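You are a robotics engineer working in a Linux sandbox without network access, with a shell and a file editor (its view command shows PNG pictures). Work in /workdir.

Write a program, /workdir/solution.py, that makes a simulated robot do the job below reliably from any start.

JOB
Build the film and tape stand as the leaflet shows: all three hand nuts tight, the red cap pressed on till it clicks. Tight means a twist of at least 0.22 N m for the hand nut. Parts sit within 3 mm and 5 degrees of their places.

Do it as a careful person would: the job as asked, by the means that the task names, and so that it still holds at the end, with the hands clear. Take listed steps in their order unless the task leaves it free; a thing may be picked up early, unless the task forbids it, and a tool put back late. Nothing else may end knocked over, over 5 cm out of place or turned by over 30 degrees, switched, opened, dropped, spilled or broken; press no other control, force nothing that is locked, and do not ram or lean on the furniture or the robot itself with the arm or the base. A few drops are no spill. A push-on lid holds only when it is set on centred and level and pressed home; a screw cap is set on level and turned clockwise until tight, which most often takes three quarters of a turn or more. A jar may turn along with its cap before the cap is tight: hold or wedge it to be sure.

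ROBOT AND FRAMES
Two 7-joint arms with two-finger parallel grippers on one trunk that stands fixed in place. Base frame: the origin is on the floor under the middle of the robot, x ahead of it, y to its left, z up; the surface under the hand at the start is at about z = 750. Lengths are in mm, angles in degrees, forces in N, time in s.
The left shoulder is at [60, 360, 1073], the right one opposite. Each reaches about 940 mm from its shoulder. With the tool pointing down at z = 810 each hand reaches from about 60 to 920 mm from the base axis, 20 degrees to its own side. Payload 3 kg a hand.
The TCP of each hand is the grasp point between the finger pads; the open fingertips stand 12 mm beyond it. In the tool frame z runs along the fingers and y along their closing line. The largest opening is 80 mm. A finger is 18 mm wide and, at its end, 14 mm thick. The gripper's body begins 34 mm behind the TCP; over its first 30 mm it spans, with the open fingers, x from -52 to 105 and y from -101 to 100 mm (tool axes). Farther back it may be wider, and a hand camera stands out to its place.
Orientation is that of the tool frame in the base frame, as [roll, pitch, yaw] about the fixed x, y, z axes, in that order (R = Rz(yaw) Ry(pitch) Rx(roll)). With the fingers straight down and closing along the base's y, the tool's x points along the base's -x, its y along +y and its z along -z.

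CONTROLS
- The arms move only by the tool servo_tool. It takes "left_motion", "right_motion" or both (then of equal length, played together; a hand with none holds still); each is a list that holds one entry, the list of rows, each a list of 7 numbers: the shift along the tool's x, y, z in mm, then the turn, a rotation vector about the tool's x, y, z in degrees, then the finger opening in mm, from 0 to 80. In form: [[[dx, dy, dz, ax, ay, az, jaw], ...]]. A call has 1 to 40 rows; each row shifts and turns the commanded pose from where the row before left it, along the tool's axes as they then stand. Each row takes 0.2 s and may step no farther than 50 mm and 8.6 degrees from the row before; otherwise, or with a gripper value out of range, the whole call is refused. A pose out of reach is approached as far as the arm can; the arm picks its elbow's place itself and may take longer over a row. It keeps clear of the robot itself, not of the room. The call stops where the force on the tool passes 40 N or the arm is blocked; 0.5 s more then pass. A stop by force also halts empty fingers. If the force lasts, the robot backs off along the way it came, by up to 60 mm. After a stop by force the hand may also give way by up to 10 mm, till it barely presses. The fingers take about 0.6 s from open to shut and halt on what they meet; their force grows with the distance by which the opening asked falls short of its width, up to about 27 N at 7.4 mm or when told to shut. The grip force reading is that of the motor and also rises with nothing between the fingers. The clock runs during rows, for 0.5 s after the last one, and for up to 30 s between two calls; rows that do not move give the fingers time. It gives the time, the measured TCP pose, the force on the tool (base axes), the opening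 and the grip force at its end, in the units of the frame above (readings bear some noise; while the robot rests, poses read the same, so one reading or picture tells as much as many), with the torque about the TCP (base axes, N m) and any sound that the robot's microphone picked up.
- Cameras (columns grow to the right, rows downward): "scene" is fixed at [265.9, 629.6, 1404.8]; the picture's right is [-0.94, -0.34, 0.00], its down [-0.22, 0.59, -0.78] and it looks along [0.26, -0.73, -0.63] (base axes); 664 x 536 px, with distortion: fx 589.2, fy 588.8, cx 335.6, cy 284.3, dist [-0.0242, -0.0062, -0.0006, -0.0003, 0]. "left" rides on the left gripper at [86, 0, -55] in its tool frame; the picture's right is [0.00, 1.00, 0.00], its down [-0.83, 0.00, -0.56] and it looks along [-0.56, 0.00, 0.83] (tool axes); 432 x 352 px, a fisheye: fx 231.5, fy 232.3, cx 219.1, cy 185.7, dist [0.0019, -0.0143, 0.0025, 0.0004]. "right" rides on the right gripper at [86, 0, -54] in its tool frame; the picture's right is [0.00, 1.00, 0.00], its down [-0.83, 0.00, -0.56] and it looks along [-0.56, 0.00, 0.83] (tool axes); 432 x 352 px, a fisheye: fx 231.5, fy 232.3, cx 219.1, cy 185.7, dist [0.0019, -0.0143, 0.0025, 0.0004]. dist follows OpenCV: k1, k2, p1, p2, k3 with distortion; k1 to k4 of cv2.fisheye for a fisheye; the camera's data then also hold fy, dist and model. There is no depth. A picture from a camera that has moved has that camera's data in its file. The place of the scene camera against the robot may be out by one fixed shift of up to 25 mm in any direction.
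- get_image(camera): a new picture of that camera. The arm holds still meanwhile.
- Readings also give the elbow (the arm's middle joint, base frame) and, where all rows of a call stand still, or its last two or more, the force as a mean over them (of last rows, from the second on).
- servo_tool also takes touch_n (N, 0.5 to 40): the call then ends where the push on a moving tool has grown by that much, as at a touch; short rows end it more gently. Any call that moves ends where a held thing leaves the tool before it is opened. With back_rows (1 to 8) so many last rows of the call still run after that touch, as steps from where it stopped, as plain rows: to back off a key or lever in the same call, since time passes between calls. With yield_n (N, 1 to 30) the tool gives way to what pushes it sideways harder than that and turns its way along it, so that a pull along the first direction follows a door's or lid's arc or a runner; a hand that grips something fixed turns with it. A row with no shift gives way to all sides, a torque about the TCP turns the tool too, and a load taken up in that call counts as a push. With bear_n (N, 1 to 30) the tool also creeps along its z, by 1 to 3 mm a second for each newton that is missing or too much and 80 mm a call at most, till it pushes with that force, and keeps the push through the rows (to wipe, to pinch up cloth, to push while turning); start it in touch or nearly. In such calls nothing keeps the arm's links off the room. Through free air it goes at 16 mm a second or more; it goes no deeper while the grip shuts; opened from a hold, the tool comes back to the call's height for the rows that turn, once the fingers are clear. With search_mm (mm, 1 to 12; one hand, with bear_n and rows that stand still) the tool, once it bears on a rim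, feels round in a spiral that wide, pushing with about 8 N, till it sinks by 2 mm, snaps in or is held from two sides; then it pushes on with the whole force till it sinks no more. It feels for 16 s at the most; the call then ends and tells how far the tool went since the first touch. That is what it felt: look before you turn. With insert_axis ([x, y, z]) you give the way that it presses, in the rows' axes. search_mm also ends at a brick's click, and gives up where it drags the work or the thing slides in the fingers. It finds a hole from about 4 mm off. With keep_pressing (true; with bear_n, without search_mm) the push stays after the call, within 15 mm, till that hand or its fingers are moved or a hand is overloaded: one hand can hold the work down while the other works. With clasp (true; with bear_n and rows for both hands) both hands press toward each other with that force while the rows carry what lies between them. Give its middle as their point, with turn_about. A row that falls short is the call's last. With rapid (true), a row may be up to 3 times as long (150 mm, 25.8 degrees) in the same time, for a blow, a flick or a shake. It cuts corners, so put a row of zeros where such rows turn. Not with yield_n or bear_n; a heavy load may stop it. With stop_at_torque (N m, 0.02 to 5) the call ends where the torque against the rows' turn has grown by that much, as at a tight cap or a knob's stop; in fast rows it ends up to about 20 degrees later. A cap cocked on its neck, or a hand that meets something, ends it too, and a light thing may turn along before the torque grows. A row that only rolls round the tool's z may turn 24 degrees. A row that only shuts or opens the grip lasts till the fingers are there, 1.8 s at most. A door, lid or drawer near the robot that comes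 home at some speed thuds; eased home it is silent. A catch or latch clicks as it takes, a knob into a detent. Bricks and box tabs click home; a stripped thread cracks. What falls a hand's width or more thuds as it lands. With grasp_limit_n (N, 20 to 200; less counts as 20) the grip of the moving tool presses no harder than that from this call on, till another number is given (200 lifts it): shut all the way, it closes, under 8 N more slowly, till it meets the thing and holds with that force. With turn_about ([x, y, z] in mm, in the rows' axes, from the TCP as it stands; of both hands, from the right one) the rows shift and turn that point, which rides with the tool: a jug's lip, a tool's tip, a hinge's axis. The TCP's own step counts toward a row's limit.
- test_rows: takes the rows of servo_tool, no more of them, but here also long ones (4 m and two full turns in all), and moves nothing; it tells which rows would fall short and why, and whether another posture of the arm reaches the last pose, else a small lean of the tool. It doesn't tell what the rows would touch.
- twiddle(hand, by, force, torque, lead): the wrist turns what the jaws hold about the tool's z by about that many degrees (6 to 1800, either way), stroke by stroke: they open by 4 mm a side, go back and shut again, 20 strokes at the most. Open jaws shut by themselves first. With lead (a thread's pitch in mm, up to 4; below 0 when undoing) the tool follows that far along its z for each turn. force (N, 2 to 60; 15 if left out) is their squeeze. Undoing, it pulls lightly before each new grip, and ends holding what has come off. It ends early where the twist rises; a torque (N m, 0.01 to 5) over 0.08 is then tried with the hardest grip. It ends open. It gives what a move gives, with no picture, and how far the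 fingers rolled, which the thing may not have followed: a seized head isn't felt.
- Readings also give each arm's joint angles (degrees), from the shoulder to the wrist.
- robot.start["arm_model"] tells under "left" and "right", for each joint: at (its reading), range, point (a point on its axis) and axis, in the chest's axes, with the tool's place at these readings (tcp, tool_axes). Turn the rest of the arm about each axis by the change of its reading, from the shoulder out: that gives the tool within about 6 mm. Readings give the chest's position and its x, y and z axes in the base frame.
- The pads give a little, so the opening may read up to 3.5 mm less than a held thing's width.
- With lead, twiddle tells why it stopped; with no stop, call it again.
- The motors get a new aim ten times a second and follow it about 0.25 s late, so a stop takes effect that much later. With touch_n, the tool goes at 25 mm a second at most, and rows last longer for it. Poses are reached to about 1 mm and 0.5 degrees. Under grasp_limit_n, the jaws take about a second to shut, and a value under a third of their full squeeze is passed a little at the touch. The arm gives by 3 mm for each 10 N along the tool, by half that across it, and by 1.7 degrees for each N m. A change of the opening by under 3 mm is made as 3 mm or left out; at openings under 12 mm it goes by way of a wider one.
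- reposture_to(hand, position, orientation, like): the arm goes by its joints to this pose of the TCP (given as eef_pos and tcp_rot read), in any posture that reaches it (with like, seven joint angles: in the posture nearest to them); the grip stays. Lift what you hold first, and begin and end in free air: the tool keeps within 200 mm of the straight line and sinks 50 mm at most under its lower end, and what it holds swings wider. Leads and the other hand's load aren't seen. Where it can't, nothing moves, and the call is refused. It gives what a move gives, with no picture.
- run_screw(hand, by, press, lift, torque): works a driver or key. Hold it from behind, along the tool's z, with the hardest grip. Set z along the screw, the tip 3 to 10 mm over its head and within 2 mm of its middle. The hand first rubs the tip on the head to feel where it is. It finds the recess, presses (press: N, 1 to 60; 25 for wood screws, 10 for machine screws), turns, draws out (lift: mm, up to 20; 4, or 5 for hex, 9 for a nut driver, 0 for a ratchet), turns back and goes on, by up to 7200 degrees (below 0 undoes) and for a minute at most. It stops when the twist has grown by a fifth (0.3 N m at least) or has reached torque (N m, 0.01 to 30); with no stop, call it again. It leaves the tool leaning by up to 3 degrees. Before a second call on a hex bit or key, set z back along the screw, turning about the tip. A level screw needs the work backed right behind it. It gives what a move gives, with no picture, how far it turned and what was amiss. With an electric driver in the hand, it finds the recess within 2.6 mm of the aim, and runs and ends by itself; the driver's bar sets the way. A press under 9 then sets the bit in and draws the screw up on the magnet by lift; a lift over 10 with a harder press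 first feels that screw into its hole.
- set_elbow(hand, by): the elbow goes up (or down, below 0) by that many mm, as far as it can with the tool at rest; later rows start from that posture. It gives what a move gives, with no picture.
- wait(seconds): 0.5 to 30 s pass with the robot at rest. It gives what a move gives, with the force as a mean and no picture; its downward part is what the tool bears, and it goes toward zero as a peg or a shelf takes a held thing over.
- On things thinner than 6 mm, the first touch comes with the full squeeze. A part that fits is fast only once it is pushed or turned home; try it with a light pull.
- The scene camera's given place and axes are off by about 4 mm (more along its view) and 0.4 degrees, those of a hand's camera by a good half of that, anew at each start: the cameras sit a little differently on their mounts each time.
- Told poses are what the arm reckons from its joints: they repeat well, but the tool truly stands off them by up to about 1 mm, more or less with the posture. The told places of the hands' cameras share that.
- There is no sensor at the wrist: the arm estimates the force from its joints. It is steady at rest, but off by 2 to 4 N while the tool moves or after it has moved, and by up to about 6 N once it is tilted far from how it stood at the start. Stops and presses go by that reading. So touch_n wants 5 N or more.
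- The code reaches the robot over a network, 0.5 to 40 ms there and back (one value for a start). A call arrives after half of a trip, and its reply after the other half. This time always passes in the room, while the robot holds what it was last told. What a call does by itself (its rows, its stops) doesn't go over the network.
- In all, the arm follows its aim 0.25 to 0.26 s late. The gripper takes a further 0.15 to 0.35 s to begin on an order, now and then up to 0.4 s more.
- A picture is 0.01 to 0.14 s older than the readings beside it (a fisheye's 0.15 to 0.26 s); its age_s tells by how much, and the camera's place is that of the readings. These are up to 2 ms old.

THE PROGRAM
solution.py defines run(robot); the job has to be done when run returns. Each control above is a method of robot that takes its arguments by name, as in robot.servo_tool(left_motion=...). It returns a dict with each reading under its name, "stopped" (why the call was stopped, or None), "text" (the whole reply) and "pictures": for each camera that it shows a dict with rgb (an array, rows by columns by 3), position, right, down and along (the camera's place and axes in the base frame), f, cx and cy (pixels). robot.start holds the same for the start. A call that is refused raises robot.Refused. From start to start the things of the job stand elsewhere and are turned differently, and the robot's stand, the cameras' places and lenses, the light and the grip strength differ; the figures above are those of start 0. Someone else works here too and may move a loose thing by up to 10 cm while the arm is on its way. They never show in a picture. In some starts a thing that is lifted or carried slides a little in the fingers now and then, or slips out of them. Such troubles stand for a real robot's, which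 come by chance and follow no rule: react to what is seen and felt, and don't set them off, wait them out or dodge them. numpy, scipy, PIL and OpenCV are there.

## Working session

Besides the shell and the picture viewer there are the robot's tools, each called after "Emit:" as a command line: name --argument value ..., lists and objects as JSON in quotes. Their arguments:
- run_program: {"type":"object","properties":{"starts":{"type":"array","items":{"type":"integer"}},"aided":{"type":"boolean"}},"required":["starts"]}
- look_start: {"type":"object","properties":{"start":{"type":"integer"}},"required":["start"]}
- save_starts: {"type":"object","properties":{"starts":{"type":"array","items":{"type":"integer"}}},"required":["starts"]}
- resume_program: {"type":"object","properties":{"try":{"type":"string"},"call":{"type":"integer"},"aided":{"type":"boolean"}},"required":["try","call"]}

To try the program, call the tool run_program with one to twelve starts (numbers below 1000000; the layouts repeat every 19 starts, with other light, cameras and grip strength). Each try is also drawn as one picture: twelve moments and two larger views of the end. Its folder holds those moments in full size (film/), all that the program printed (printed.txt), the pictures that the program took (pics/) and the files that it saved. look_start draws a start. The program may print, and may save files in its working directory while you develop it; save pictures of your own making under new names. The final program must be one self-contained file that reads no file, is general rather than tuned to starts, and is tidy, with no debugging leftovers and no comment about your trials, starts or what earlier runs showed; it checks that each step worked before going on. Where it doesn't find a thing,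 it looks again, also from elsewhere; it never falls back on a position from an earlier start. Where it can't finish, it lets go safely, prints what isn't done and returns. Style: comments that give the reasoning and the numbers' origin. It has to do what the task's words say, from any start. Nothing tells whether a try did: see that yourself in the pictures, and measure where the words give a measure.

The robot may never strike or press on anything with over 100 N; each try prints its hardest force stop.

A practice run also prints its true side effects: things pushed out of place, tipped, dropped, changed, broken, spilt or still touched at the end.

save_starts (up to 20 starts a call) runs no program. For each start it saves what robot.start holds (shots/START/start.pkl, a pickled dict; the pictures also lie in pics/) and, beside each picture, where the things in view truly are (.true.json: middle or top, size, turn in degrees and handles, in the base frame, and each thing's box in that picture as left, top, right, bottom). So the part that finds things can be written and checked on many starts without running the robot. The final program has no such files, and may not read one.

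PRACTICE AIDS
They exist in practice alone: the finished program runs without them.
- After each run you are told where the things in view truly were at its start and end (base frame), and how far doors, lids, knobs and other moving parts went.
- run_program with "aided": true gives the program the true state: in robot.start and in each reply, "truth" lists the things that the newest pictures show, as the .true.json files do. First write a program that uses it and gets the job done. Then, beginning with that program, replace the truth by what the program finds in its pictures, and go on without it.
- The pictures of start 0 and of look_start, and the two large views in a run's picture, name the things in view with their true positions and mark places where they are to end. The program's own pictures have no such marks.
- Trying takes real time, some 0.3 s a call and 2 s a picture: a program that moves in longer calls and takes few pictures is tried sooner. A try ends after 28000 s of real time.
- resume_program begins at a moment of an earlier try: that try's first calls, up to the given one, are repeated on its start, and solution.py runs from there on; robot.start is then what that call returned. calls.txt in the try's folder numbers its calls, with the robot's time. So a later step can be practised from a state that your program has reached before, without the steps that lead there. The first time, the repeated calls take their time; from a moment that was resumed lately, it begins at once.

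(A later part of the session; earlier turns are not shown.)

```bash
cd /workdir && cat src/h_job.py
```

```text
# ---------------------------------------------------------------------------------------------
# The job
# ---------------------------------------------------------------------------------------------

TOUCH = 8.0     # a touch: safely over the 2 to 4 N by which the force reading drifts in motion


def post_point(base, post, height):
    return on_base(base, [*POSTS[post][:2], height])


def on_post(base, kind, post, height):
    return Part(kind, post_point(base, post, height + kind.height / 2))


class Job:
    def __init__(self, robot):
        self.hands = [Hand(robot, 'left'), Hand(robot, 'right')]
        self.active = None      # the hand over the table; the other one is parked
        self.sheet = None
        self.loose = []         # the parts on the table
        self.done = []          # the steps that are finished
        self.overview = []      # views of the bare table, to find room for setting a part down

    # ----- what stands where -----

    def stack(self, hand, skip_post=None):
        return [on_post(hand.base, *step) for step in self.done if step[1] != skip_post]

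    def obstacles(self, hand, skip_parts=(), skip_post=None):
        parts = [p for p in self.loose if p not in skip_parts] + self.stack(hand, skip_post)
        posts = [post for name, post in POSTS.items() if name != skip_post]
        return np.vstack([fixtures(hand.base, posts, self.sheet), *map(surface, parts)])

    def wanted(self):
        """How many parts of each kind should be on the table."""
        gone = [step[0] for step in self.done] + [hand.load.kind for hand in self.hands if hand.load]
        return {kind: kind.count - gone.count(kind) for kind in KINDS if kind.count > gone.count(kind)}

    def search(self, hand, views):
        """The loose parts that these views show."""
        stack = self.stack(hand)

        def allowed(part, view):
            local = (part.middle - hand.base[:3]) @ turn([0, 0, hand.base[3]])
            return not (np.all(np.abs(local[:2]) < PLATE[:2]) or hidden(stack, view.eye, part.middle[None])[0]
                        or self.sheet is not None and behind_leaflet(self.sheet, view.eye, part.middle))
        return find_parts(views, self.wanted(), allowed)

    def refresh(self, hand, view):
        """Notes parts that have turned up at new places in this view: someone else works here too."""
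        seen = self.search(hand, [view])
        for new in seen:
            if new.rating > 0.9 and not any(overlap(new, old) and old.kind is not new.kind for old in self.loose):
                same = [old for old in self.loose if old.kind is new.kind]
                if not any(np.linalg.norm(new.middle - old.middle) < 10 for old in same):
                    unseen = [old for old in same if not any(np.linalg.norm(p.middle - old.middle) < 10 for p in seen)]
                    if len(same) < self.wanted()[new.kind]:
                        self.loose.append(new)
                    elif unseen:
                        old = min(unseen, key=lambda p: np.linalg.norm(p.middle - new.middle))
                        old.middle, old.axis = new.middle, new.axis

    # ----- getting about -----

    def park(self, hand):
        side = hand.base[1] if hand.base is not None else 0.0
        goal = Pose(np.array([400.0, side + 430 * hand.sign, 1070.0]))
        hand.move(*(route(hand, goal, self.obstacles(hand)) if hand.base is not None else [goal]))

    def carry(self, hand, way, **options):
        """Moves to a pose, or along the waypoints that way() gives, and minds the load.

        The robot stops when it feels the load leave the fingers.  With a light grip that can be
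        a false alarm, so a picture decides.
        """
        for _ in range(6):
            reply = hand.move(*(way() if callable(way) else [way]), **options)
            if 'left the tool' not in (reply['stopped'] or ''):
                break
            if hand.load:
                hand.move(rest=2)
                self.measure_load(hand, hand.look())
        return reply

    def travel(self, hand, goal, jaw=None):
        """Takes the hand to goal over everything in between, and lets it come to rest."""
        if self.active is not hand:
            self.park(self.hands[1 - self.hands.index(hand)])
            self.active = hand
        hand.jaw = hand.jaw if jaw is None else jaw
        obstacles = self.obstacles(hand)
        reply = self.carry(hand, lambda: route(hand, goal, obstacles), rest=2)
        if not reply['stopped'] and np.linalg.norm(hand.pose.pos - goal.pos) > 2:
            reply = self.carry(hand, goal, rest=2)
        if reply['stopped'] or np.linalg.norm(hand.pose.pos - goal.pos) > 6:
            raise Trouble(f'the {hand.side} hand did not get through: {reply["stopped"] or "out of reach"}')

    def look_from(self, hand, offset, yaw, pitch):
        """A view from a place given against the base, or from as near to it as the arm gets."""
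        pose = Pose.pitched(hand.base[:3] + offset, yaw, pitch)
        while hand.spare_reach(pose) < 10:
            pose = pose.at(pose.pos - 10 * heading(hand.bearing(pose.pos)))
        self.travel(hand, pose, jaw=80)
        return hand.look()

    # ----- the first look round -----

    def find_base(self):
        left, right = self.hands
        self.park(right)
        self.active = left
        views = []
        for x, y in ((420, 60), (420, -130), (560, 200), (330, 0)):
            left.move(Pose(np.array([x, y, 1090.0])), jaw=80, rest=2)
            views.append(left.look())
            base = rough_base(views)
            if base is not None:
                left.base = right.base = base
                return
        raise Trouble('the blue base is not in sight')

    def calibrate_hand(self, hand):
        """Circles the base 60 over its tallest post, with the camera on every side that the wrist allows."""
        views = [self.look_from(hand, 220 * UP - back * heading(yaw * hand.sign), yaw * hand.sign, pitch)
                 for yaw, pitch, back in ((60, 0, 100), (0, 0, 100), (-70, 10, 150), (-140, -20, 0),
                                          (-70, -10, 45), (0, -15, 20))]
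        base, mount, support = calibrate(views, rough_base(views) if rough_base(views) is not None else hand.base)
        if support < 0.6:
            raise Trouble('the base does not look as it should')
        hand.base, hand.mount, hand.wood = base, mount, wood_tint(views, base)
        for view in views:
            view.set_wood(hand.wood)
        self.overview += views

    def side_views(self, hand):
        """Three views of this hand's half of the table."""
        return [self.look_from(hand, np.array([x, y * hand.sign, 245.0]), 0, pitch)
                for x, y, pitch in ((110, 120, -10), (110, 340, -10), (-20, 340, -5))]

    def begin(self):
        self.find_base()
        views = []
        for hand in self.hands:
            self.calibrate_hand(hand)
            views += self.side_views(hand)
        self.sheet = find_leaflet(views, self.active.base)
        self.loose = self.search(self.active, views)

    def survey(self):
        """Looks over the whole table anew."""
        hands = sorted(self.hands, key=lambda hand: hand is not self.active)
        views = [view for hand in hands for view in self.side_views(hand)]
        self.loose = self.search(self.active, views)

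    # ----- taking a part -----

    def choose_place(self, hand, load, step):
        """The best pose in which this hand holds the load home on its post, or None."""
        kind, post, height = step
        foot = post_point(hand.base, post, max(height, POSTS[post][3] - 32 - kind.grip))
        options = [(0, holding_upright(load, foot, yaw)) for yaw in hand.yaws(foot, 10.6)]
        return best_pose(hand, options, kind.width + 16, self.obstacles(hand, skip_post=post))

    def choose_hand(self, part, step, skip_parts=()):
        """The best grip of either hand; one that cannot also reach the post has to pass the part on."""
        choices = []
        for hand in self.hands:
            choice = choose_grip(hand, part, self.obstacles(hand, skip_parts=(part, *skip_parts)))
            if choice:
                choice.cost += 3 * (hand is not self.active) - 0.02 * hand.sign * (part.middle[1] - hand.base[1])
                if step:
                    place = self.choose_place(hand, grip_pose(part, 0, 0, 1).to_tool(part), step)
                    choice.cost += min(place.cost, 30) if place else 45
                choices.append(choice)
        return min(choices, key=lambda choice: choice.cost, default=None)

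    def clear_way(self, part):
        """Moves aside the neighbour that keeps both hands from this part."""
        for other in sorted(self.loose, key=lambda p: np.linalg.norm(p.middle - part.middle))[1:5]:
            if self.choose_hand(part, None, (other,)) and self.choose_hand(other, None):
                self.set_down(self.pick(other, None), away=True)
                return
        raise Trouble(f'no hand gets at the {part.kind.name}')

    def approach(self, part, step):
        """Brings a hand over the part and looks, until the picture agrees with the planned grip."""
        views = []
        for _ in range(6):
            choice = self.choose_hand(part, step)
            if choice is None:
                self.clear_way(part)
                continue
            hand, kind = choice.hand, part.kind
            hover = choice.pose.raised(kind.height - kind.grip + 40)       # fingertips 28 over its top
            if views and hand is self.active and len(hand.aim.steps_to(hover, 7, 12)) == 1:
                return hand, hover, choice.pose
            views = views if hand is self.active else []
            self.travel(hand, hover, jaw=opening(kind))
            view = hand.look()
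            before = part.middle
            self.refresh(hand, view)
            views = [view] + (views[:1] if part.middle is before else [])
            # One view tells the height poorly, so the height found before is kept close.
            lean = 1 if kind.radius < 20 else 5
            fit = fit_part(views, slide(view, part, 6), (3, 3, 1.0 if part.middle is before else 3, lean, lean), (5, 3, 2, 1.5))
            if fit.tilt < 3:    # on the board's edge a part leans by 4 degrees or more
                fit = fit_part(views, Part(kind, fit.middle), (3, 3, 1, 0.01, 0.01), (2, 1.5))
            if judge([view], fit).rating < 0.7:
                self.loose.remove(part)
                raise Trouble(f'the {kind.name} is no longer where it was')
            part.middle, part.axis = fit.middle, fit.axis
        raise Trouble(f'no steady look at the {part.kind.name}')

    def measure_load(self, hand, view):
        """Finds how the part sits in the fingers.  It may have slid down or swung about the closing line."""
        held, axes = hand.pose.to_world(hand.load), hand.pose.axes
        fits = []
        for sag, swung in ((0, 0), (5, 0), (10, 0), (0, 10), (0, -10), (0, 25), (0, -25)):
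            rotation = turn(swung * axes[:, 1])
            axis = rotation @ held.axis
            start = Part(held.kind, hand.pose.pos + rotation @ (held.middle - hand.pose.pos) - sag * UP, axis)
            frame = np.c_[unit(np.cross(axes[:, 1], axis)), unit(np.cross(axis, np.cross(axes[:, 1], axis))), axis]
            fit = judge([view], fit_part([view], start, (3, 1.5, 1.5, 1, 1.5), (7, 4, 2.5, 1.5, 1.5), frame))
            fit.evidence *= 1.0 if sag or swung else 1.06       # in doubt it sits as it did
            fits.append(fit)
        best = max(fits, key=lambda fit: fit.evidence)
        if best.rating < 0.55 or hand.width < held.kind.width - 6:
            hand.load = None
            raise Trouble(f'the {held.kind.name} is not in the fingers')
        hand.load = hand.pose.to_tool(best)

    def pick(self, part, step):
        """Grips and lifts the part.  Returns the hand."""
        kind = part.kind
        hand, hover, grip = self.approach(part, step)
        hand.move(hover)
        hand.move(grip, step=5, rest=1, touch_n=TOUCH)
        if np.linalg.norm(hand.pose.pos - grip.pos) > 4:
            hand.move(hover)
            raise Trouble(f'the fingers met something on the way to the {kind.name}')
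        # A full squeeze would pinch the soft pad's hole shut, and a long stroke overshoots.
        for jaw in (kind.width + 6, kind.width) if kind.soft else (0,):
            hand.move(jaw=jaw)
        if abs(hand.width - kind.width) > 4:
            hand.move(jaw=opening(kind))
            hand.move(hover)
            raise Trouble(f'the jaws missed the {kind.name}')
        self.loose.remove(part)
        hand.load = hand.pose.to_tool(part)
        hand.load.middle[1] = np.sign(hand.load.middle[1]) * kind.wall      # the jaws have centred it
        if self.carry(hand, hover.raised(10), step=15, rest=2)['stopped']:
            raise Trouble(f'the {kind.name} did not come up')
        self.measure_load(hand, hand.look())
        return hand

    # ----- setting a part down -----

    def plain(self, spot, radius):
        """Whether the table is bare wood round this spot, with no edge or step."""
        ring = np.array([spot + r * heading(a) for r in np.linspace(0, radius, 5) for a in range(0, 360, 20)])
        for view in self.overview:
            pixels = view.project(ring)
            if view.shows(pixels).all() and view.read(view.colour('wood'), pixels).min() > 0.5:
                return True
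        return False

    def set_down(self, hand, away=False):
        """Stands the held part on the free table before the base; away keeps it far from the posts."""
        kind, obstacles = hand.load.kind, self.obstacles(hand)
        options = []
        for gap, y in itertools.product((45, 85, 125), range(-280, 281, 40)):
            spot = on_base(hand.base, [-PLATE[0] - gap - kind.radius, y, TABLE_Z - PLATE_Z])
            room = (np.linalg.norm(obstacles[:, :2] - spot[:2], axis=1)).min() - kind.radius
            if room > 35 and self.plain(spot, kind.radius + 8):
                cost = (-0.2 * gap - 0.1 * y * hand.sign if away else 0.03 * abs(y)) + 0.3 * max(0, 90 - room)
                options += [(cost, holding_upright(hand.load, spot, yaw)) for yaw in hand.yaws(spot, 21)]
        choice = best_pose(hand, options, opening(kind), obstacles)
        if choice is None:
            raise Trouble(f'no room to set the {kind.name} down')
        self.travel(hand, choice.pose.raised(25))
        self.measure_load(hand, hand.look())
        foot = choice.pose.to_world(hand.load).foot
        rest = holding_upright(hand.load, [*foot[:2], TABLE_Z], choice.pose.yaw)
        self.carry(hand, rest.raised(9), step=10)
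        hand.move(rest.raised(-3), step=1.5, touch_n=TOUCH - 2)
        self.loose.append(Part(kind, np.array([*foot[:2], TABLE_Z + kind.height / 2])))
        hand.load = None
        hand.move(jaw=opening(kind))
        hand.move(hand.aim.raised(kind.height - kind.grip + 40), step=20)

    def fetch(self, step):
        """Returns a hand that holds a part for this step nearly upright and can reach its post."""
        kind, post, _ = step
        for _ in range(4):
            if not any(p.kind is kind for p in self.loose):
                self.survey()
            parts = [p for p in self.loose if p.kind is kind]
            if not parts:
                raise Trouble(f'no {kind.name} is in sight')
            costs = [getattr(self.choose_hand(p, step), 'cost', 1e3) for p in parts]
            hand = self.pick(parts[int(np.argmin(costs))], step)
            if angle_between(hand.load.axis, -UP) < 6 and self.choose_place(hand, hand.load, step):
                return hand
            self.set_down(hand)
        raise Trouble(f'no good grip on the {kind.name}')

    # ----- putting a part on its post -----

    def check_base(self, hand, view):
        """Follows the base, which is loose and may creep as parts are felt onto its posts."""
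        parts = self.stack(hand) + self.loose + ([hand.pose.to_world(hand.load)] if hand.load else [])
        base, (share, count) = track_base(view, hand.base, parts, 1.0)
        if share > 0.5 and count > 25:
            hand.base = base

    def lower(self, hand, depth, enough):
        """Lowers the held part along its post until its foot is at depth, or stops within enough of it.

        It can catch on the post's tip and on ledges in its bore; there it is felt free.
        """
        def foot():
            return hand.pose.to_world(hand.load).foot[2]

        for _ in range(5):
            reply = hand.move(hand.aim.raised(depth - foot()), step=3, touch_n=TOUCH)
            if foot() < depth + enough:
                return True
            caught = foot()
            if 'force' not in (reply['stopped'] or ''):
                continue
            hand.move(rest=3, bear_n=TOUCH, search_mm=4)
            if foot() < depth + enough:
                return True
            if foot() > caught - 1.5:
                return False
        return False

    def put_on(self, hand, step):
        """Threads the held part on its post as far as it goes, or as the palm allows."""
        kind, post, height = step
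        top = POSTS[post][3]
        yaw = self.choose_place(hand, hand.load, step).pose.yaw
        self.travel(hand, holding_upright(hand.load, post_point(hand.base, post, top + 16), yaw))
        for _ in range(4):
            view = hand.look()
            self.measure_load(hand, view)
            self.check_base(hand, view)
            self.carry(hand, holding_upright(hand.load, post_point(hand.base, post, top + 5), yaw), step=8, rest=1)
            # The palm, 34 behind the TCP, must stay over the post: from there a part slides down by itself.
            palm = hand.base[2] + top - 32 + hand.pose.to_world(hand.load).foot[2] - hand.pose.pos[2]
            # A nut meets its thread 7 over its place, and the cap its catch 3 over it.
            seat = hand.base[2] + height + {NUT: 7, CAP: 3}.get(kind, 0)
            if self.lower(hand, max(palm, seat - 3), 3 if palm > seat else 6):
                return
            hand.move(hand.aim.raised(hand.base[2] + top + 16 - hand.pose.to_world(hand.load).foot[2]), step=10)
            hand.move(holding_upright(hand.load, post_point(hand.base, post, top + 16), yaw), rest=2)
        raise Trouble(f'the {kind.name} does not go on its post')

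    def let_go(self, hand, step):
        """Opens a little (a roll's inner finger is close to the post) and rises clear of the post."""
        kind, post, _ = step
        hand.load = None
        hand.move(jaw=max(hand.jaw, kind.width + (7 if kind.wall else 12)), rest=3)
        hand.move(hand.aim.at_height(hand.base[2] + POSTS[post][3] + 40), step=20)

    def press_cap(self, hand):
        """Presses ever harder until the click; such a fit takes 5 to about 25 N."""
        for force in (12, 19, 26, 30):
            if hand.move(rest=6, bear_n=force).get('heard'):
                return True
        return False

    def tighten(self, hand):
        """Runs the nut down its 1.25 mm thread, about six turns, to a twist well over the 0.22 N m asked."""
        for _ in range(3):
            reply = hand.twiddle(by=1800, force=20, lead=1.25, torque=0.3)
            if 'twist' in (reply['stopped'] or ''):
                return True
        return False

    def height_on_post(self, hand, step):
        """Looks at the post from the side; returns how far over its place the part sits, or None."""
        kind, post, height = step
        self.travel(hand, hand.aim.at(hand.aim.pos + 60 * heading(hand.aim.yaw + 180)))
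        view = hand.look()
        self.check_base(hand, view)
        rises = np.arange(0, POSTS[post][3] - height + 3, 2.0)
        best = max((judge([view], on_post(hand.base, kind, post, height + rise)) for rise in rises), key=lambda p: p.evidence)
        best = judge([view], fit_part([view], best, (0.4, 0.4, 4, 0.5, 0.5)))
        return best.foot[2] - hand.base[2] - height if best.rating > 0.6 else None

    def mount(self, step):
        kind = step[0]
        hand = self.fetch(step)
        self.put_on(hand, step)
        if kind is CAP and not self.press_cap(hand):
            print('no click')
        if kind is NUT and not self.tighten(hand):
            print('not tight')
        self.let_go(hand, step)
        self.done.append(step)
        rise = self.height_on_post(hand, step)
        print('RISE', rise)

    def build(self):
        self.begin()
        for step in STEPS[len(self.done):]:
            for attempt in range(3):
                try:
                    self.mount(step)
                    break
                except Trouble as trouble:
                    print(trouble)
                    if any(hand.load for hand in self.hands):
                        return
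            else:
                return
        self.park(self.active)


def run(robot):
    Job(robot).build()
```

```bash
cd /workdir && cat src/c_view.py src/d_base.py
```

```text
# ---------------------------------------------------------------------------------------------
# Pictures
# ---------------------------------------------------------------------------------------------

def box_corners(low, high):
    return np.array(list(itertools.product(*zip(low, high))), float)


def finger_boxes(jaw):
    """Both fingers as (low, high) boxes in tool axes: tip, knuckle and root of each."""
    boxes = []
    for inner, outer, back, front in ((0, 14, -5, 12), (0, 21, -16, -5), (0, 27, -34, -16)):
        for side in (1, -1):
            ys = sorted((side * (jaw / 2 + inner), side * (jaw / 2 + outer)))
            boxes.append(((-9, ys[0], back), (9, ys[1], front)))
    return boxes


def ramp(value, zero, one):
    return np.clip((value - zero) / (one - zero), 0, 1)


def colourless(a, b):
    return ramp(b, -0.08, -0.2) * ramp(a, -0.34, -0.25) * ramp(a, 0.05, -0.04)


# a = log(red / green) and b = log(green / blue), both less the wood's, and the log brightness.
# Each ramp spans the gap that was measured between that colour and its neighbours.
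COLOURS = {
    'wood': lambda a, b, light: ramp(np.hypot(a + 0.02, b), 0.16, 0.09),
    'blue': lambda a, b, light: ramp(a + b, -0.62, -0.8) * ramp(b, -0.38, -0.48),
    'grey': lambda a, b, light: colourless(a, b) * ramp(light, -1.1, -0.7),
    'white': lambda a, b, light: colourless(a, b) * ramp(light, -0.5, -0.05),
    'black': lambda a, b, light: ramp(light + np.clip(b, -0.3, 0), -0.35, -0.75) * ramp(abs(a), 0.32, 0.22)
    * ramp(b, 0.3, 0.15),
    'red': lambda a, b, light: ramp(a, 0.15, 0.45) * ramp(b - 0.27 * a, 0.04, -0.04) * ramp(b, -0.42, -0.32),
    'orange': lambda a, b, light: ramp(a - 0.3 * b, 0.12, 0.28) * ramp(b - 0.27 * a, -0.08, 0.02),
    'yellow': lambda a, b, light: ramp(b, 0.15, 0.45) * ramp(a - 0.3 * b, 0.15, 0.05),
    'green': lambda a, b, light: ramp(a, -0.15, -0.38) * ramp(b, -0.22, -0.12),
    'tan': lambda a, b, light: ramp(b, 0.02, 0.1) * ramp(abs(a), 0.25, 0.15) * ramp(b, 0.45, 0.35),
}


class View:
    """A hand camera's picture, with the tool's pose at that moment."""

    def __init__(self, picture, tcp, axes, jaw, mount, wood):
        self.picture, self.tcp, self.axes = picture, np.array(tcp), np.array(axes)
        self.told_axes = np.array([picture[k] for k in ('right', 'down', 'along')], float)
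        self.focal = np.array([picture['f'], picture['fy']], float)
        self.centre = np.array([picture['cx'], picture['cy']], float)
        self.set_mount(mount)
        self.rgb = cv2.GaussianBlur(picture['rgb'].astype(np.float32), (0, 0), 0.6)
        self.free = self._free_pixels(jaw)
        # Log ratios of the channels keep a colour the same in light and in shadow.
        red, green, blue = cv2.split(np.log(cv2.GaussianBlur(self.rgb, (0, 0), 0.6) + 6))
        light = (red + green + blue) / 3
        self.tint = np.dstack([red - green, green - blue, light - np.median(light[self.free > 0])])
        self.set_wood(wood)

    def set_wood(self, wood):
        """Sets the wood's tint, against which all colours are judged."""
        self.wood, self._maps = wood, {}

    def set_mount(self, mount):
        """Corrects the told camera pose by a shift and a turn in the camera's own axes."""
        self.eye = np.asarray(self.picture['position'], float) + mount[:3] @ self.told_axes
        self.frame = turn(mount[3:]) @ self.told_axes

    def _bend(self, angle):
        k, a2 = self.picture['dist'], angle * angle
        return 1 + a2 * (k[0] + a2 * (k[1] + a2 * (k[2] + a2 * k[3])))

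    def project(self, points):
        c = (np.asarray(points, float) - self.eye) @ self.frame.T
        off_axis = np.maximum(np.hypot(c[..., 0], c[..., 1]), 1e-9)
        angle = np.minimum(np.arctan2(off_axis, c[..., 2]), 1.6)    # the lens model ends there
        return c[..., :2] * (angle * self._bend(angle) / off_axis)[..., None] * self.focal + self.centre

    def rays(self, pixels):
        flat = (np.asarray(pixels, float) - self.centre) / self.focal
        bent = angle = np.maximum(np.linalg.norm(flat, axis=-1), 1e-9)
        for _ in range(5):
            angle = bent / self._bend(angle)
        sideways = flat * (np.sin(angle) / bent)[..., None]
        return np.concatenate([sideways, np.cos(angle)[..., None]], -1) @ self.frame

    def on_level(self, pixels, z):
        """Where the pixels' rays meet the level z (very far off for rays that do not sink)."""
        rays = self.rays(pixels)
        return self.eye + rays * ((z - self.eye[2]) / np.minimum(rays[..., 2], -1e-3))[..., None]

    def _free_pixels(self, jaw):
        """1 where the picture shows the room, 0 on the hand and outside the lens's circle."""
        free = np.zeros(self.rgb.shape[:2], np.uint8)
        cv2.circle(free, tuple(self.centre.round().astype(int)), int(self.focal[0]), 1, -1)
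        hand = np.zeros_like(free)
        palm = [((-22, y, -60), (22, y + 17, -34)) for y in range(-102, 102, 17)]
        for low, high in finger_boxes(jaw) + palm:
            corners = self.project(self.tcp + box_corners(low, high) @ self.axes.T)
            cv2.fillConvexPoly(hand, cv2.convexHull(corners.round().astype(np.int32)), 1)
        free[cv2.dilate(hand, np.ones((7, 7), np.uint8)) > 0] = 0
        free[[0, 1, -2, -1], :] = free[:, [0, 1, -2, -1]] = 0
        return free

    @staticmethod
    def read(image, pixels):
        """Bilinear samples of an image at an array of pixels; 0 outside."""
        pixels = np.asarray(pixels, np.float32)
        flat = np.clip(pixels.reshape(-1, 2), -9, 9999)
        grid = np.resize(flat, (len(flat) // 1024 + 1, 1024, 2)) if len(flat) else np.zeros((1, 1, 2), np.float32)
        values = cv2.remap(image, grid, None, cv2.INTER_LINEAR).reshape(-1, *image.shape[2:])
        return values[:len(flat)].reshape(pixels.shape[:-1] + image.shape[2:])

    def shows(self, pixels):
        return self.read(self.free, pixels) > 0

    def colour(self, name):
        """How far each pixel is of this colour, from 0 to 1."""
        if name not in self._maps:
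            self._maps[name] = COLOURS[name](*cv2.split(self.tint - np.float32(self.wood))).astype(np.float32)
        return self._maps[name]

    def edge_strength(self, pixels, normals):
        """A blurred measure, from 0 to 1, of the edges that run across these normals."""
        if 'edges' not in self._maps:
            level = 8 * (self.rgb.mean(-1, keepdims=True) + 40)
            du, dv = (cv2.Sobel(self.rgb, -1, *order) / level for order in ((1, 0), (0, 1)))
            products = np.dstack([(du * du).sum(-1), (du * dv).sum(-1), (dv * dv).sum(-1)])
            self._maps['edges'] = cv2.GaussianBlur(products, (0, 0), 0.8)
        uu, uv, vv = np.moveaxis(self.read(self._maps['edges'], pixels), -1, 0)
        u, v = normals[:, 0], normals[:, 1]
        across = uu * u * u + 2 * uv * u * v + vv * v * v
        strength = np.sqrt(np.maximum(2 * across - uu - vv, 0))
        return strength / (strength + 0.06)

    def contrast(self, pixels, normals, offsets):
        """Relative change of colour across each pixel's normal, at these offsets along it."""
        along = normals[:, ::-1] * [1, -1]
        lines = pixels[:, None] + offsets[None, :, None] * normals[:, None]

        def band(shift):        # three taps along the edge calm the grain
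            return sum(self.read(self.rgb, lines + (shift * normals + t * along)[:, None]) for t in (-1, 0, 1)) / 3
        before, after = band(-0.6), band(0.6)
        level = self.read(self.rgb, pixels).mean(-1)[:, None] + 40
        return np.linalg.norm(after - before, axis=-1) / level

    def find_edges(self, pixels, normals, reach):
        """The offset of the best edge within reach of each pixel, and a weight from 0 to 1."""
        offsets = np.arange(-reach - 0.5, reach + 0.51, 0.5)
        strength = self.contrast(pixels, normals, offsets)
        mid = strength[:, 1:-1]
        peak = (mid >= strength[:, :-2]) & (mid > strength[:, 2:])
        merit = peak * np.sqrt(mid) * np.exp(-0.5 * (offsets[1:-1] / (0.8 * reach)) ** 2)
        rows, best = np.arange(len(pixels)), merit.argmax(1) + 1
        a, b, c = (strength[rows, best + k] for k in (-1, 0, 1))
        offset = offsets[best] + 0.25 * (a - c) / np.minimum(a - 2 * b + c, -1e-6)
        found = merit.max(1) > 0
        # Wood grain and noise give a contrast of up to about 0.04.
        return np.where(found, offset, 0), found * np.clip((b - 0.03) / 0.08, 0, 1)


def edge_normals(pixels, ahead):
    along = unit(ahead - pixels)
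    return along[:, ::-1] * [1, -1]


def fit_outline(views, outline, to_pixels, start, spread, reaches):
    """Moves a model until its outline lies on the pictures' edges.

    outline(view, p) gives visible points and tangents in the model's own axes, and
    to_pixels(view, p, points) their pixels.  The parameters p are held to start by a prior of
    this spread; each round looks for edges within the next reach.  Returns p and, for each view,
    the share of the outline that has an edge within a pixel, and the number of its points.
    """
    start, spread = np.array(start, float), np.array(spread, float)
    p, support = start.copy(), []
    for reach in reaches:
        slopes, gaps, weights, support = [], [], [], []
        for view in views:
            points, tangents = outline(view, p)
            pixels = to_pixels(view, p, points)
            shown = view.shows(pixels)
            points, tangents, pixels = points[shown], tangents[shown], pixels[shown]
            if len(points) < 8:
                support.append((0.0, 0))
                continue
            normals = edge_normals(pixels, to_pixels(view, p, points + 0.2 * tangents))
            gap, weight = view.find_edges(pixels, normals, reach)
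            slopes.append(np.stack([((to_pixels(view, p + step, points) - pixels) * normals).sum(1) / 0.05
                                    for step in 0.05 * np.eye(len(p))], 1))
            gaps.append(gap)
            weights.append(weight * min(1, 60 / len(points)))   # errors along an edge go together
            support.append((np.mean(weight * (np.abs(gap) < 1.0)), len(points)))
        if not slopes:
            break
        slope, gap, weight = np.vstack(slopes), np.concatenate(gaps), np.concatenate(weights)
        step = np.zeros(len(p))
        for scale in (1.0, 0.5, 0.3, 0.3):      # reweighting drops shadows and other things' edges
            w = weight / (1 + ((gap - slope @ step) / max(scale * reach, 0.5)) ** 2) ** 2
            step = np.linalg.solve(slope.T @ (slope * w[:, None]) + np.diag(spread ** -2.0),
                                   slope.T @ (w * gap) + (start - p) / spread ** 2)
        p = p + step
    return p, support


def ray_hits(tiers, eye, targets, shrink=0.0, stop_short=False):
    """Which rays from eye through targets (the part's own axes) meet the stacked cylinders."""
    d = targets - eye
    d[:, 2] += 1e-9
    a, b = (d[:, :2] ** 2).sum(1) + 1e-12, d[:, :2] @ eye[:2]
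    hit = np.zeros(len(targets), bool)
    for radius, low, high in tiers:
        root = b * b - a * (eye[:2] @ eye[:2] - (radius - shrink) ** 2)
        half = np.sqrt(np.maximum(root, 0))
        ends = np.sort([(low + shrink - eye[2]) / d[:, 2], (high - shrink - eye[2]) / d[:, 2]], 0)
        enter = np.maximum(np.maximum((-b - half) / a, ends[0]), 0)
        leave = np.minimum((-b + half) / a, ends[1])
        hit |= (root > 0) & (enter < (np.minimum(leave, 1) if stop_short else leave))
    return hit


def round_outline(tiers, rings, eye, spacing):
    """Visible points and tangents of the rims and flanks of stacked cylinders, seen from eye."""
    points, tangents = [], []
    # A thin tier on top of another stands for a chamfer, which has no lower rim of its own.
    circles = [(r, high) for r, _, high in tiers] + [(r, low) for r, low, high in tiers if low == 0 or high - low > 3]
    circles += [(r, tiers[-1][2]) for r in rings]
    for radius, z in circles:
        a = np.linspace(0, 2 * np.pi, int(np.clip(2 * np.pi * radius / spacing, 8, 90)), endpoint=False)
        points.append(np.c_[radius * np.cos(a), radius * np.sin(a), np.full(len(a), z)])
        tangents.append(np.c_[-np.sin(a), np.cos(a), 0 * a])
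    for radius, low, high in tiers:
        if np.hypot(*eye[:2]) > radius:
            n = int(np.clip((high - low) / spacing, 0, 30))
            zs = low + (np.arange(n) + 0.5) * (high - low) / max(n, 1)
            for side in (1, -1):
                a = np.arctan2(eye[1], eye[0]) + side * np.arccos(radius / np.hypot(*eye[:2]))
                points.append(np.c_[np.full(n, radius * np.cos(a)), np.full(n, radius * np.sin(a)), zs])
                tangents.append(np.tile(UP, (n, 1)))
    points, tangents = np.vstack(points), np.vstack(tangents)
    seen = ~ray_hits(tiers, eye, points, shrink=0.15, stop_short=True)
    return points[seen], tangents[seen]


# ---------------------------------------------------------------------------------------------
# The base, and the hand cameras' calibration on it
# ---------------------------------------------------------------------------------------------

PLATE_Z = TABLE_Z + BOARD + PLATE[2]
# The job's text: a hand camera sits about 2 mm (more along its view) and 0.25 degrees off.
MOUNT_SPREAD = (2.0, 2.0, 3.0, 0.3, 0.3, 0.3)


def on_base(base, points):
    """Points given in the plate's axes, in the robot's frame; base is (x, y, z, yaw)."""
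    return base[:3] + np.asarray(points, float) @ turn([0, 0, base[3]]).T


def rough_base(views):
    """The pose of the plate's rectangle that best covers the blue seen from above, or None."""
    cell = 3.0
    size = tuple(int(round(2 * half / cell)) | 1 for half in PLATE[1::-1])
    xs, ys = np.meshgrid(np.arange(150, 950, cell), np.arange(-600, 600, cell), indexing='ij')
    blue, wood = np.zeros(xs.shape, np.float32), np.zeros(xs.shape, np.float32)
    for view in views:
        pixels = view.project(np.dstack([xs, ys, np.full(xs.shape, PLATE_Z)]))
        blue = np.maximum(blue, view.read(view.colour('blue'), pixels) * view.shows(pixels))
        wood = np.maximum(wood, view.read(view.colour('wood'), pixels) * view.shows(pixels))
    plan = blue - 0.5 * wood * (1 - blue)
    best, pose = 0.3, None          # a full stand hides up to about half of the plate
    for yaw in np.arange(-44, 45, 2.0):
        warp = cv2.getRotationMatrix2D((xs.shape[1] / 2, xs.shape[0] / 2), -yaw, 1)
        cover = cv2.blur(cv2.warpAffine(plan, warp, xs.shape[::-1]), size)
        _, value, _, at = cv2.minMaxLoc(cover)
        if value > best:
            column, row = cv2.invertAffineTransform(warp) @ [*at, 1]
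            best, pose = value, np.array([xs[0, 0] + cell * row, ys[0, 0] + cell * column, PLATE_Z, yaw])
    return pose


def base_outline(eye, posts):
    """Visible edges of the plate (bevelled by about 1 mm) and of these posts, in its axes."""
    points, tangents = [], []
    for across, side in itertools.product((0, 1), (1, -1)):
        along = np.eye(3)[1 - across]
        line = np.arange(3 - PLATE[1 - across], PLATE[1 - across] - 3, 5.0)[:, None] * along
        line[:, across] = side * PLATE[across]
        for z in (-1.0, 2 - PLATE[2]) if side * eye[across] > PLATE[across] else (-1.0,):
            points.append(line + z * UP)
            tangents.append(np.tile(along, (len(line), 1)))
    for x, y, radius, height in posts:
        rim, tangent = round_outline(((radius, 0, height),), (), eye - [x, y, 0], 6.0)
        points.append(rim + [x, y, 0])
        tangents.append(tangent)
    return np.vstack(points), np.vstack(tangents)


def calibrate(views, base):
    """Fits the base's pose and the camera's mount together to one hand's views of the bare base.

    The views differ in yaw and pitch, which tells the camera's shift from the base's.
    """
    def outline(view, p):
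        view.set_mount(p[4:])
        return base_outline((view.eye - p[:3]) @ turn([0, 0, p[3]]), POSTS.values())

    def to_pixels(view, p, points):
        view.set_mount(p[4:])
        return view.project(on_base(p, points))

    p, support = fit_outline(views, outline, to_pixels, [*base, *np.zeros(6)],
                             (15, 15, 0.7, 5, *MOUNT_SPREAD), (9, 6, 4, 3, 2, 2, 1.5, 1.5))
    for view in views:
        view.set_mount(p[4:])
    return p[:4], p[4:], np.mean([share for share, _ in support])


def hidden(parts, eye, points):
    """Which points lie behind one of these parts, seen from eye."""
    behind = np.zeros(len(points), bool)
    for part in parts:
        frame = part.frame
        behind |= ray_hits(part.kind.tiers, (eye - part.foot) @ frame, (points - part.foot) @ frame,
                           shrink=-2.0, stop_short=True)
    return behind


def track_base(view, base, parts, spread):
    """The base's pose refitted to the plate edges that the parts leave in view, and their support."""
    def outline(view, p):
        points, tangents = base_outline((view.eye - p[:3]) @ turn([0, 0, p[3]]), ())
        seen = ~hidden(parts, view.eye, on_base(p, points))
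        return points[seen], tangents[seen]

    p, support = fit_outline([view], outline, lambda view, p, points: view.project(on_base(p, points)), base,
                             (spread, spread, 0.3, spread / 2), (7, 4, 2.5, 1.5, 1.5))
    return p, support[0]


def wood_tint(views, base):
    """The board's colour just behind the plate: the reference against a camera's colour cast."""
    strip = on_base(base, [(x, y, -PLATE[2]) for x in range(75, 111, 7) for y in range(-170, 171, 5)])
    seen = [view.read(view.tint, view.project(strip))[view.shows(view.project(strip))] for view in views]
    return np.median(np.vstack(seen), 0) * [1, 1, 0]
```

```bash
cd /workdir && cat src/e_parts.py src/g_plan.py
```

```text
# ---------------------------------------------------------------------------------------------
# Finding and measuring parts
# ---------------------------------------------------------------------------------------------

@dataclass(eq=False)
class Part:
    kind: Kind
    middle: np.ndarray
    axis: np.ndarray = field(default_factory=UP.copy)
    rating: float = 0.0
    evidence: float = 0.0

    @property
    def frame(self):
        return turn(swing(UP, self.axis))

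    @property
    def foot(self):
        return self.middle - self.axis * self.kind.height / 2

    @property
    def tilt(self):
        return angle_between(self.axis, UP)


def part_outline(view, kind, middle, frame):
    """Visible points and tangents in the part's own axes, about 2.5 pixels apart."""
    eye = (view.eye - middle) @ frame + UP * kind.height / 2
    points, tangents = round_outline(kind.tiers, kind.rings, eye, 2.5 * np.linalg.norm(eye) / view.focal[0])
    return points - UP * kind.height / 2, tangents


def fit_part(views, part, spread, reaches=(3, 2, 1.5), frame=None):
    """The part's pose refined; spread is the prior on its shift along and tilt about the frame's axes."""
    frame = part.frame if frame is None else frame

    def pose(p):
        return part.middle + frame @ p[:3], frame @ turn([p[3], p[4], 0])

    def to_pixels(view, p, points):
        middle, axes = pose(p)
        return view.project(middle + points @ axes.T)

    p, _ = fit_outline(views, lambda view, p: part_outline(view, part.kind, *pose(p)), to_pixels,
                       np.zeros(5), spread, reaches)
    middle, axes = pose(p)
    return Part(part.kind, middle, axes[:, 2])


def match(view, part, shifts=((0, 0),)):
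    """How well the part, moved by each of these pixel shifts, explains the picture.

    The rating adds the mean strength of the edges along the outline (about 0.7 on a real part)
    and half the step of its colour across the silhouette (about 0.4).  The evidence sums the same
    over all points, less what chance gives, so that the shape that explains the most wins.
    Also returns the share of the outline that is in view.
    """
    kind, frame = part.kind, part.frame
    points, tangents = part_outline(view, kind, part.middle, frame)
    pixels = view.project(part.middle + points @ frame.T)
    normals = edge_normals(pixels, view.project(part.middle + (points + 0.2 * tangents) @ frame.T))
    eye = (view.eye - part.foot) @ frame
    inward = sum(side * ray_hits(kind.tiers, eye, eye + view.rays(pixels + 1.5 * side * normals) @ frame)
                 for side in (1, -1))
    moved = pixels + np.asarray(shifts, float)[:, None]
    shown = view.shows(moved)
    rim = inward != 0
    step, colour = 2.0 * (inward[:, None] * normals)[rim], view.colour(kind.colour)
    edges = (view.edge_strength(moved, normals) * shown).sum(1)
    rise = ((view.read(colour, moved[:, rim] + step) - view.read(colour, moved[:, rim] - step)) * shown[:, rim]).sum(1)
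    count, rim_count = shown.sum(1), shown[:, rim].sum(1)
    rating = edges / np.maximum(count, 0.3 * len(rim)) + 0.5 * rise / np.maximum(rim_count, 0.3 * rim.sum() + 1)
    return rating, edges - 0.4 * count + 0.5 * (rise - 0.3 * rim_count), shown.mean(1)


def judge(views, part):
    """Sets the part's rating (that of its best view) and evidence (summed), and returns it."""
    scores = np.array([match(view, part) for view in views]).reshape(-1, 3)
    part.rating = max(scores[:, 0] * ramp(scores[:, 2], -0.5, 0.5), default=0.0)
    part.evidence = np.maximum(scores[:, 1], -5).sum()      # in one view it may be hidden
    return part


def slide(view, part, reach):
    """The part moved level, by up to about reach mm, to where it matches the picture best."""
    while True:
        pixel = view.project(part.middle)
        span = reach * view.focal[0] / np.linalg.norm(part.middle - view.eye)
        step = max(1.0, span / 8)
        line = np.arange(-np.ceil(span / step), np.ceil(span / step) + 1) * step
        shifts = np.array(list(itertools.product(line, line)))
        best = shifts[np.argmax(match(view, part, shifts)[1])]
        part = Part(part.kind, view.on_level(pixel + best, part.middle[2]), part.axis)
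        if step < 1.5:
            return part
        reach /= 3


def standing(kind, place):
    """A part upright at this place, its foot midway between the table and the board."""
    return Part(kind, np.array([place[0], place[1], TABLE_Z + BOARD / 2 + kind.height / 2]))


def guesses(view, kind):
    """Rough places for parts of this kind, from patches of their colour."""
    # The clear roll has nearly the wood's colour; it is found by its dark inside.
    colour = view.colour('black' if kind.colour == 'tan' else kind.colour)
    patches = cv2.morphologyEx(((colour > 0.5) & (view.free > 0)).astype(np.uint8), cv2.MORPH_OPEN,
                               np.ones((2, 2), np.uint8))
    count, _, stats, centres = cv2.connectedComponentsWithStats(patches)
    for area, centre in zip(stats[1:count, cv2.CC_STAT_AREA], centres[1:count]):
        part = standing(kind, view.on_level(centre, TABLE_Z + BOARD / 2 + kind.height / 2))
        if np.linalg.norm(part.middle - view.eye) < 520:
            rim = view.project(part.middle + part_outline(view, kind, part.middle, np.eye(3))[0])
            expected = cv2.contourArea(cv2.convexHull(rim.astype(np.float32)))
            if (0.05 if kind.height > 40 else 0.2) * expected < area < 3.5 * expected:
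                yield part


def settle(views, part):
    """The best pose near this one for a part that stands on the table, the board or the board's edge."""
    views = sorted((v for v in views if match(v, part)[2][0] > 0.3), key=lambda v: np.linalg.norm(v.eye - part.middle))[:4]
    starts = [part]
    if part.kind is FILM:       # its ends lie too far apart for one fit to find a lean of 10 degrees
        top = part.middle + part.axis * part.kind.height / 2
        for axis in (turn(10 * heading(a)) @ UP for a in range(0, 360, 60)):
            starts.append(Part(part.kind, top - axis * part.kind.height / 2 - 2 * UP, axis))
    small = part.kind.radius < 20       # too small for a lean to show, and it rarely has one
    fits = [fit_part(views, p, (6, 6, 3, *[1.5 if small else 10] * 2), (5, 3, 2, 1.5, 1.5)) for p in starts]
    return max((judge(views, p) for p in fits), key=lambda p: p.evidence)


def overlap(a, b):
    return np.linalg.norm((a.middle - b.middle)[:2]) < 0.6 * (a.kind.radius + b.kind.radius)


def find_parts(views, wanted, allowed):
    """Up to wanted[kind] standing parts of each kind, at places that allowed(part, view) admits.

    All kinds compete for each place, so that a disc is not taken for a hub or a roll's shadow for a nut.
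    """
    rough = []
    for view, kind in itertools.product(views, wanted):
        for guess in guesses(view, kind):
            if allowed(guess, view):
                part = slide(view, guess, 0.6 * kind.radius + 0.2 * kind.height + 4)
                part = judge([view], fit_part([view], part, (5, 5, 2, 3, 3), (3, 2)))
                if part.rating > 0.65:
                    rough.append(part)
    distinct = []
    for part in sorted(rough, key=lambda p: -p.rating):
        if not any(p.kind is part.kind and np.linalg.norm(p.middle - part.middle) < 9 for p in distinct):
            distinct.append(part)
    found = []
    for part in sorted((settle(views, p) for p in distinct), key=lambda p: -p.evidence):
        room = sum(p.kind is part.kind for p in found) < wanted[part.kind]
        if room and part.rating > 0.75 and part.evidence > 0 and not any(overlap(part, p) for p in found):
            found.append(part)
    return found


# ---------------------------------------------------------------------------------------------
# The leaflet, as an obstacle
# ---------------------------------------------------------------------------------------------

def sheet_axes(sheet):
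    """The middle of the leaflet's lower edge, and unit vectors along that edge, up its slope and back.

    sheet is (x, y, yaw, lean).
    """
    frame = turn([0, 0, sheet[2]]) @ turn([0, sheet[3], 0])
    return np.array([sheet[0], sheet[1], TABLE_Z + 1]), frame[:, 1], frame[:, 2], frame[:, 0]


def find_leaflet(views, base):
    """The pose of the white sheet behind the base, or None."""
    half = SHEET[0] / 2
    edge = [(across, 0, 1, 0) for across in np.arange(5 - half, half, 10)]
    edge += [(side * half, up, 0, side) for side in (1, -1) for up in np.arange(10, SHEET[1], 7)]
    edge = np.array(edge)           # across, up, and the tangent's two parts
    inward = np.c_[-edge[:, 3], edge[:, 2]]

    def to_pixels(view, sheet, points):
        origin, across, up, _ = sheet_axes(sheet)
        return view.project(origin + points[:, :1] * across + points[:, 1:2] * up)

    def whiteness(sheet):
        total = 0.0
        for view in views:
            inside, outside = (to_pixels(view, sheet, edge[:, :2] + k * inward) for k in (5, -5))
            white = view.colour('white')
            total += ((view.read(white, inside) - view.read(white, outside)) * view.shows(inside) * view.shows(outside)).sum()
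        return total

    # Search back from the base, then sideways, then the lean, twice over.
    sheet = np.array([*on_base(base, [230, 0, 0])[:2], base[3], 30.0])
    for axis, steps in 2 * ((0, np.arange(-100, 151, 4)), (1, np.arange(-200, 201, 4)), (3, np.arange(-12, 13, 3))):
        sheet = max((sheet + step * np.eye(4)[axis] for step in steps), key=whiteness)
    sheet, _ = fit_outline(views, lambda view, p: (edge[:, :2], edge[:, 2:]), to_pixels, sheet, (8, 8, 5, 5), (5, 3, 2))
    return sheet if whiteness(sheet) > 25 else None


def behind_leaflet(sheet, eye, point):
    """Whether the sheet lies on the line of sight to this point: its drawings look like parts."""
    origin, across, up, back = sheet_axes(sheet)
    spot = eye + (point - eye) * ((origin - eye) @ back) / ((point - eye) @ back + 1e-9) - origin
    return (point - origin) @ back > -5 and abs(spot @ across) < SHEET[0] / 2 and spot @ up > -5


# ---------------------------------------------------------------------------------------------
# Keeping clear of things
# ---------------------------------------------------------------------------------------------

# The rest of the hand as (low, high) boxes in tool axes, measured in pictures of it.
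HAND_BOXES = (((-22, -101, -75), (22, 101, -34)),       # palm
              ((-26, -101, -110), (26, 101, -60)),
              ((-52, -16, -84), (-22, 16, -42)),        # cable box
              ((70, -16, -88), (112, 16, -46)),         # camera
              ((22, -12, -105), (82, 12, -66)),         # its bracket
              ((-46, -46, -290), (46, 46, -100)),       # wrist
              ((-88, -26, -150), (88, 26, -110)))       # the grip on the wrist


def surface(part):
    """Points about 7 mm apart on a part's flanks and upper faces, with a radius that closes the gaps."""
    points = []
    for radius, low, high in part.kind.tiers:
        rings = [(radius, z) for z in np.linspace(low, high, int((high - low) / 12) + 2)]
        rings += [(r, high) for r in np.arange(radius - 9, part.kind.wall - 10 if part.kind.wall else 0, -9)]
        for r, z in rings:
            a = np.linspace(0, 2 * np.pi, int(r * 0.9) + 3, endpoint=False)
            points.append(np.c_[r * np.cos(a), r * np.sin(a), np.full(len(a), z)])
    points = part.foot + np.vstack(points) @ part.frame.T
    return np.c_[points, np.full(len(points), 1.0)]


def fixtures(base, posts, sheet):
    """Obstacle points (x, y, z, radius) of the plate, these posts and the leaflet."""
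    plate = on_base(base, list(itertools.product(np.linspace(-PLATE[0], PLATE[0], 11),
                                                 np.linspace(-PLATE[1], PLATE[1], 30), [0])))
    points = [np.c_[plate, np.zeros(len(plate))]]
    for x, y, radius, height in posts:
        post = on_base(base, [(x, y, z) for z in np.arange(height - radius, 0, -6)])
        points.append(np.c_[post, np.full(len(post), radius)])
    if sheet is not None:
        origin, across, up, _ = sheet_axes(sheet)
        grid = np.array(list(itertools.product(np.linspace(-0.5, 0.5, 31), np.linspace(0, 1, 23)))) * SHEET
        points.append(np.c_[origin + grid[:, :1] * across + grid[:, 1:] * up, np.full(len(grid), 3.0)])
    return np.vstack(points)


def box_gap(boxes, points, radii):
    low, high = np.moveaxis(np.array(boxes, float), 1, 0)
    outside = np.maximum(np.maximum(low - points[:, None], points[:, None] - high), 0)
    return (np.sqrt((outside ** 2).sum(-1)).min(1) - radii).min()


def rod_gap(start, end, radius, obstacles):
    along = end - start
    share = np.clip((obstacles[:, :3] - start) @ along / (along @ along), 0, 1)
    return (np.linalg.norm(obstacles[:, :3] - start - share[:, None] * along, axis=1) - obstacles[:, 3]).min() - radius


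def clearance(hand, pose, jaw, obstacles, load=None):
    """The least distance, up to 40, of the hand, its forearm and its load from the obstacles and the board."""
    axes = pose.axes
    lowest = min((box_corners(*box) @ axes[2]).min() for box in HAND_BOXES[:4]) + pose.pos[2]
    gaps = [40.0, lowest - TABLE_Z - BOARD]
    near = obstacles[np.linalg.norm(obstacles[:, :3] - pose.pos + 70 * axes[:, 2], axis=1) < 230]
    if len(near):
        gaps.append(box_gap((*HAND_BOXES, *finger_boxes(jaw)), (near[:, :3] - pose.pos) @ axes, near[:, 3]))
    wrist, inward = hand.wrist(pose)
    high = obstacles[obstacles[:, 2] > min(wrist[2], hand.shoulder[2]) - 120]
    if len(high):
        # The wrist's housings are about 100 thick; the elbow lies over the line to the shoulder.
        across, to_shoulder = np.cross(axes[:, 2], inward), unit(hand.shoulder - wrist)
        gaps += [rod_gap(wrist - 88 * inward, wrist, 48, high), rod_gap(wrist - 75 * across, wrist + 75 * across, 50, high),
                 rod_gap(wrist + 100 * to_shoulder, wrist + 350 * to_shoulder, 58, high)]
    if load is not None:
        part = pose.to_world(load)
        gaps.append(part.foot[2] - TABLE_Z - BOARD)
        if len(near):
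            local = (near[:, :3] - part.middle) @ part.frame
            outside = np.c_[np.hypot(*local[:, :2].T) - part.kind.radius, abs(local[:, 2]) - part.kind.height / 2]
            gaps.append((np.linalg.norm(np.maximum(outside, 0), axis=1) - near[:, 3]).min())
    return min(gaps)


def shaft_clearance(hand, pose, jaw, obstacles, enough=3.0):
    """The clearance on the way straight down to this pose; stops early once it is not enough."""
    gap = 40.0
    for rise in (0, 25, 50, 80, 110, 140):
        gap = min(gap, clearance(hand, pose.raised(rise), jaw, obstacles))
        if gap < enough:
            break
    return gap


def route(hand, goal, obstacles):
    """Waypoints to goal: up, across at the lowest height that clears everything by 14, and down."""
    start = hand.aim
    for z in np.arange(max(start.pos[2], goal.pos[2]), 1200, 12):
        across = [start.at_height(z), *start.at_height(z).steps_to(goal.at_height(z), 20, 10)]
        if all(clearance(hand, pose, hand.jaw, obstacles, hand.load) >= 14 for pose in across):
            break
    return [start.at_height(z), goal.at_height(z), goal]


def opening(kind):
    """The jaws' opening on the way to a grip: 10 mm of play on each side."""
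    return min(80.0, kind.width + (25 if kind.soft else 22))


@dataclass(eq=False)
class Choice:
    cost: float
    hand: Hand
    pose: Pose


def strain(hand, pose):
    """A cost that keeps the arm from its stretched pose and its last joint from needless turns."""
    return 0.5 * max(0, 25 - hand.spare_reach(pose)) + 0.015 * abs(pose.yaw - hand.aim.yaw) \
        + 0.1 * max(0, 35 - hand.spare_roll(pose))


def best_pose(hand, options, jaw, obstacles):
    """The best Choice among (cost, pose) options that the arm reaches with 4 mm of clearance, or None."""
    best = None
    options = [(cost + strain(hand, pose), pose) for cost, pose in options if hand.spare_reach(pose) >= 0]
    for cost, pose in sorted(options, key=lambda option: option[0]):
        if best is not None and cost >= best.cost:
            break
        gap = shaft_clearance(hand, pose, jaw, obstacles, 4.0)
        cost += 0.1 * max(0, 24 - gap) ** 2
        if gap >= 4 and (best is None or cost < best.cost):
            best = Choice(cost, hand, pose)
    return best


def grip_pose(part, yaw, pitch, side):
    """The tool on a part, along its axis but for the pitch; side picks a wide roll's wall."""
    kind = part.kind
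    axes = part.frame @ Pose.pitched(np.zeros(3), yaw, pitch).axes
    # Pitched fingers dip a corner, 9 from their middle, and are raised by as much.
    dip = 12 * np.cos(np.radians(pitch)) + 9 * abs(np.sin(np.radians(pitch))) - 12
    height = kind.grip + (dip if kind.grip < 35 else 0)
    return Pose.of(part.foot + height * part.axis + side * kind.wall * axes[:, 1], axes, yaw)


def choose_grip(hand, part, obstacles):
    """The best grip on a standing part.  A pitch reaches farther, but the part must then be regripped."""
    options = [(0 if pitch == 0 else 40 + abs(pitch), grip_pose(part, yaw, pitch, side))
               for pitch in (0, 8, -8, 14, -14, 20, -20, -26, -32, -38)
               for yaw in hand.yaws(part.middle, 10.6)
               for side in ((1, -1) if part.kind.wall else (1,))]
    return best_pose(hand, options, opening(part.kind), obstacles)


def holding_upright(load, foot, yaw):
    """The tool pose that stands the held part upright with its foot at this place."""
    axes = Pose(np.zeros(3), yaw).axes
    axes = turn(swing(axes @ load.axis, UP)) @ axes
    return Pose.of(foot - axes @ load.foot, axes, yaw)
```

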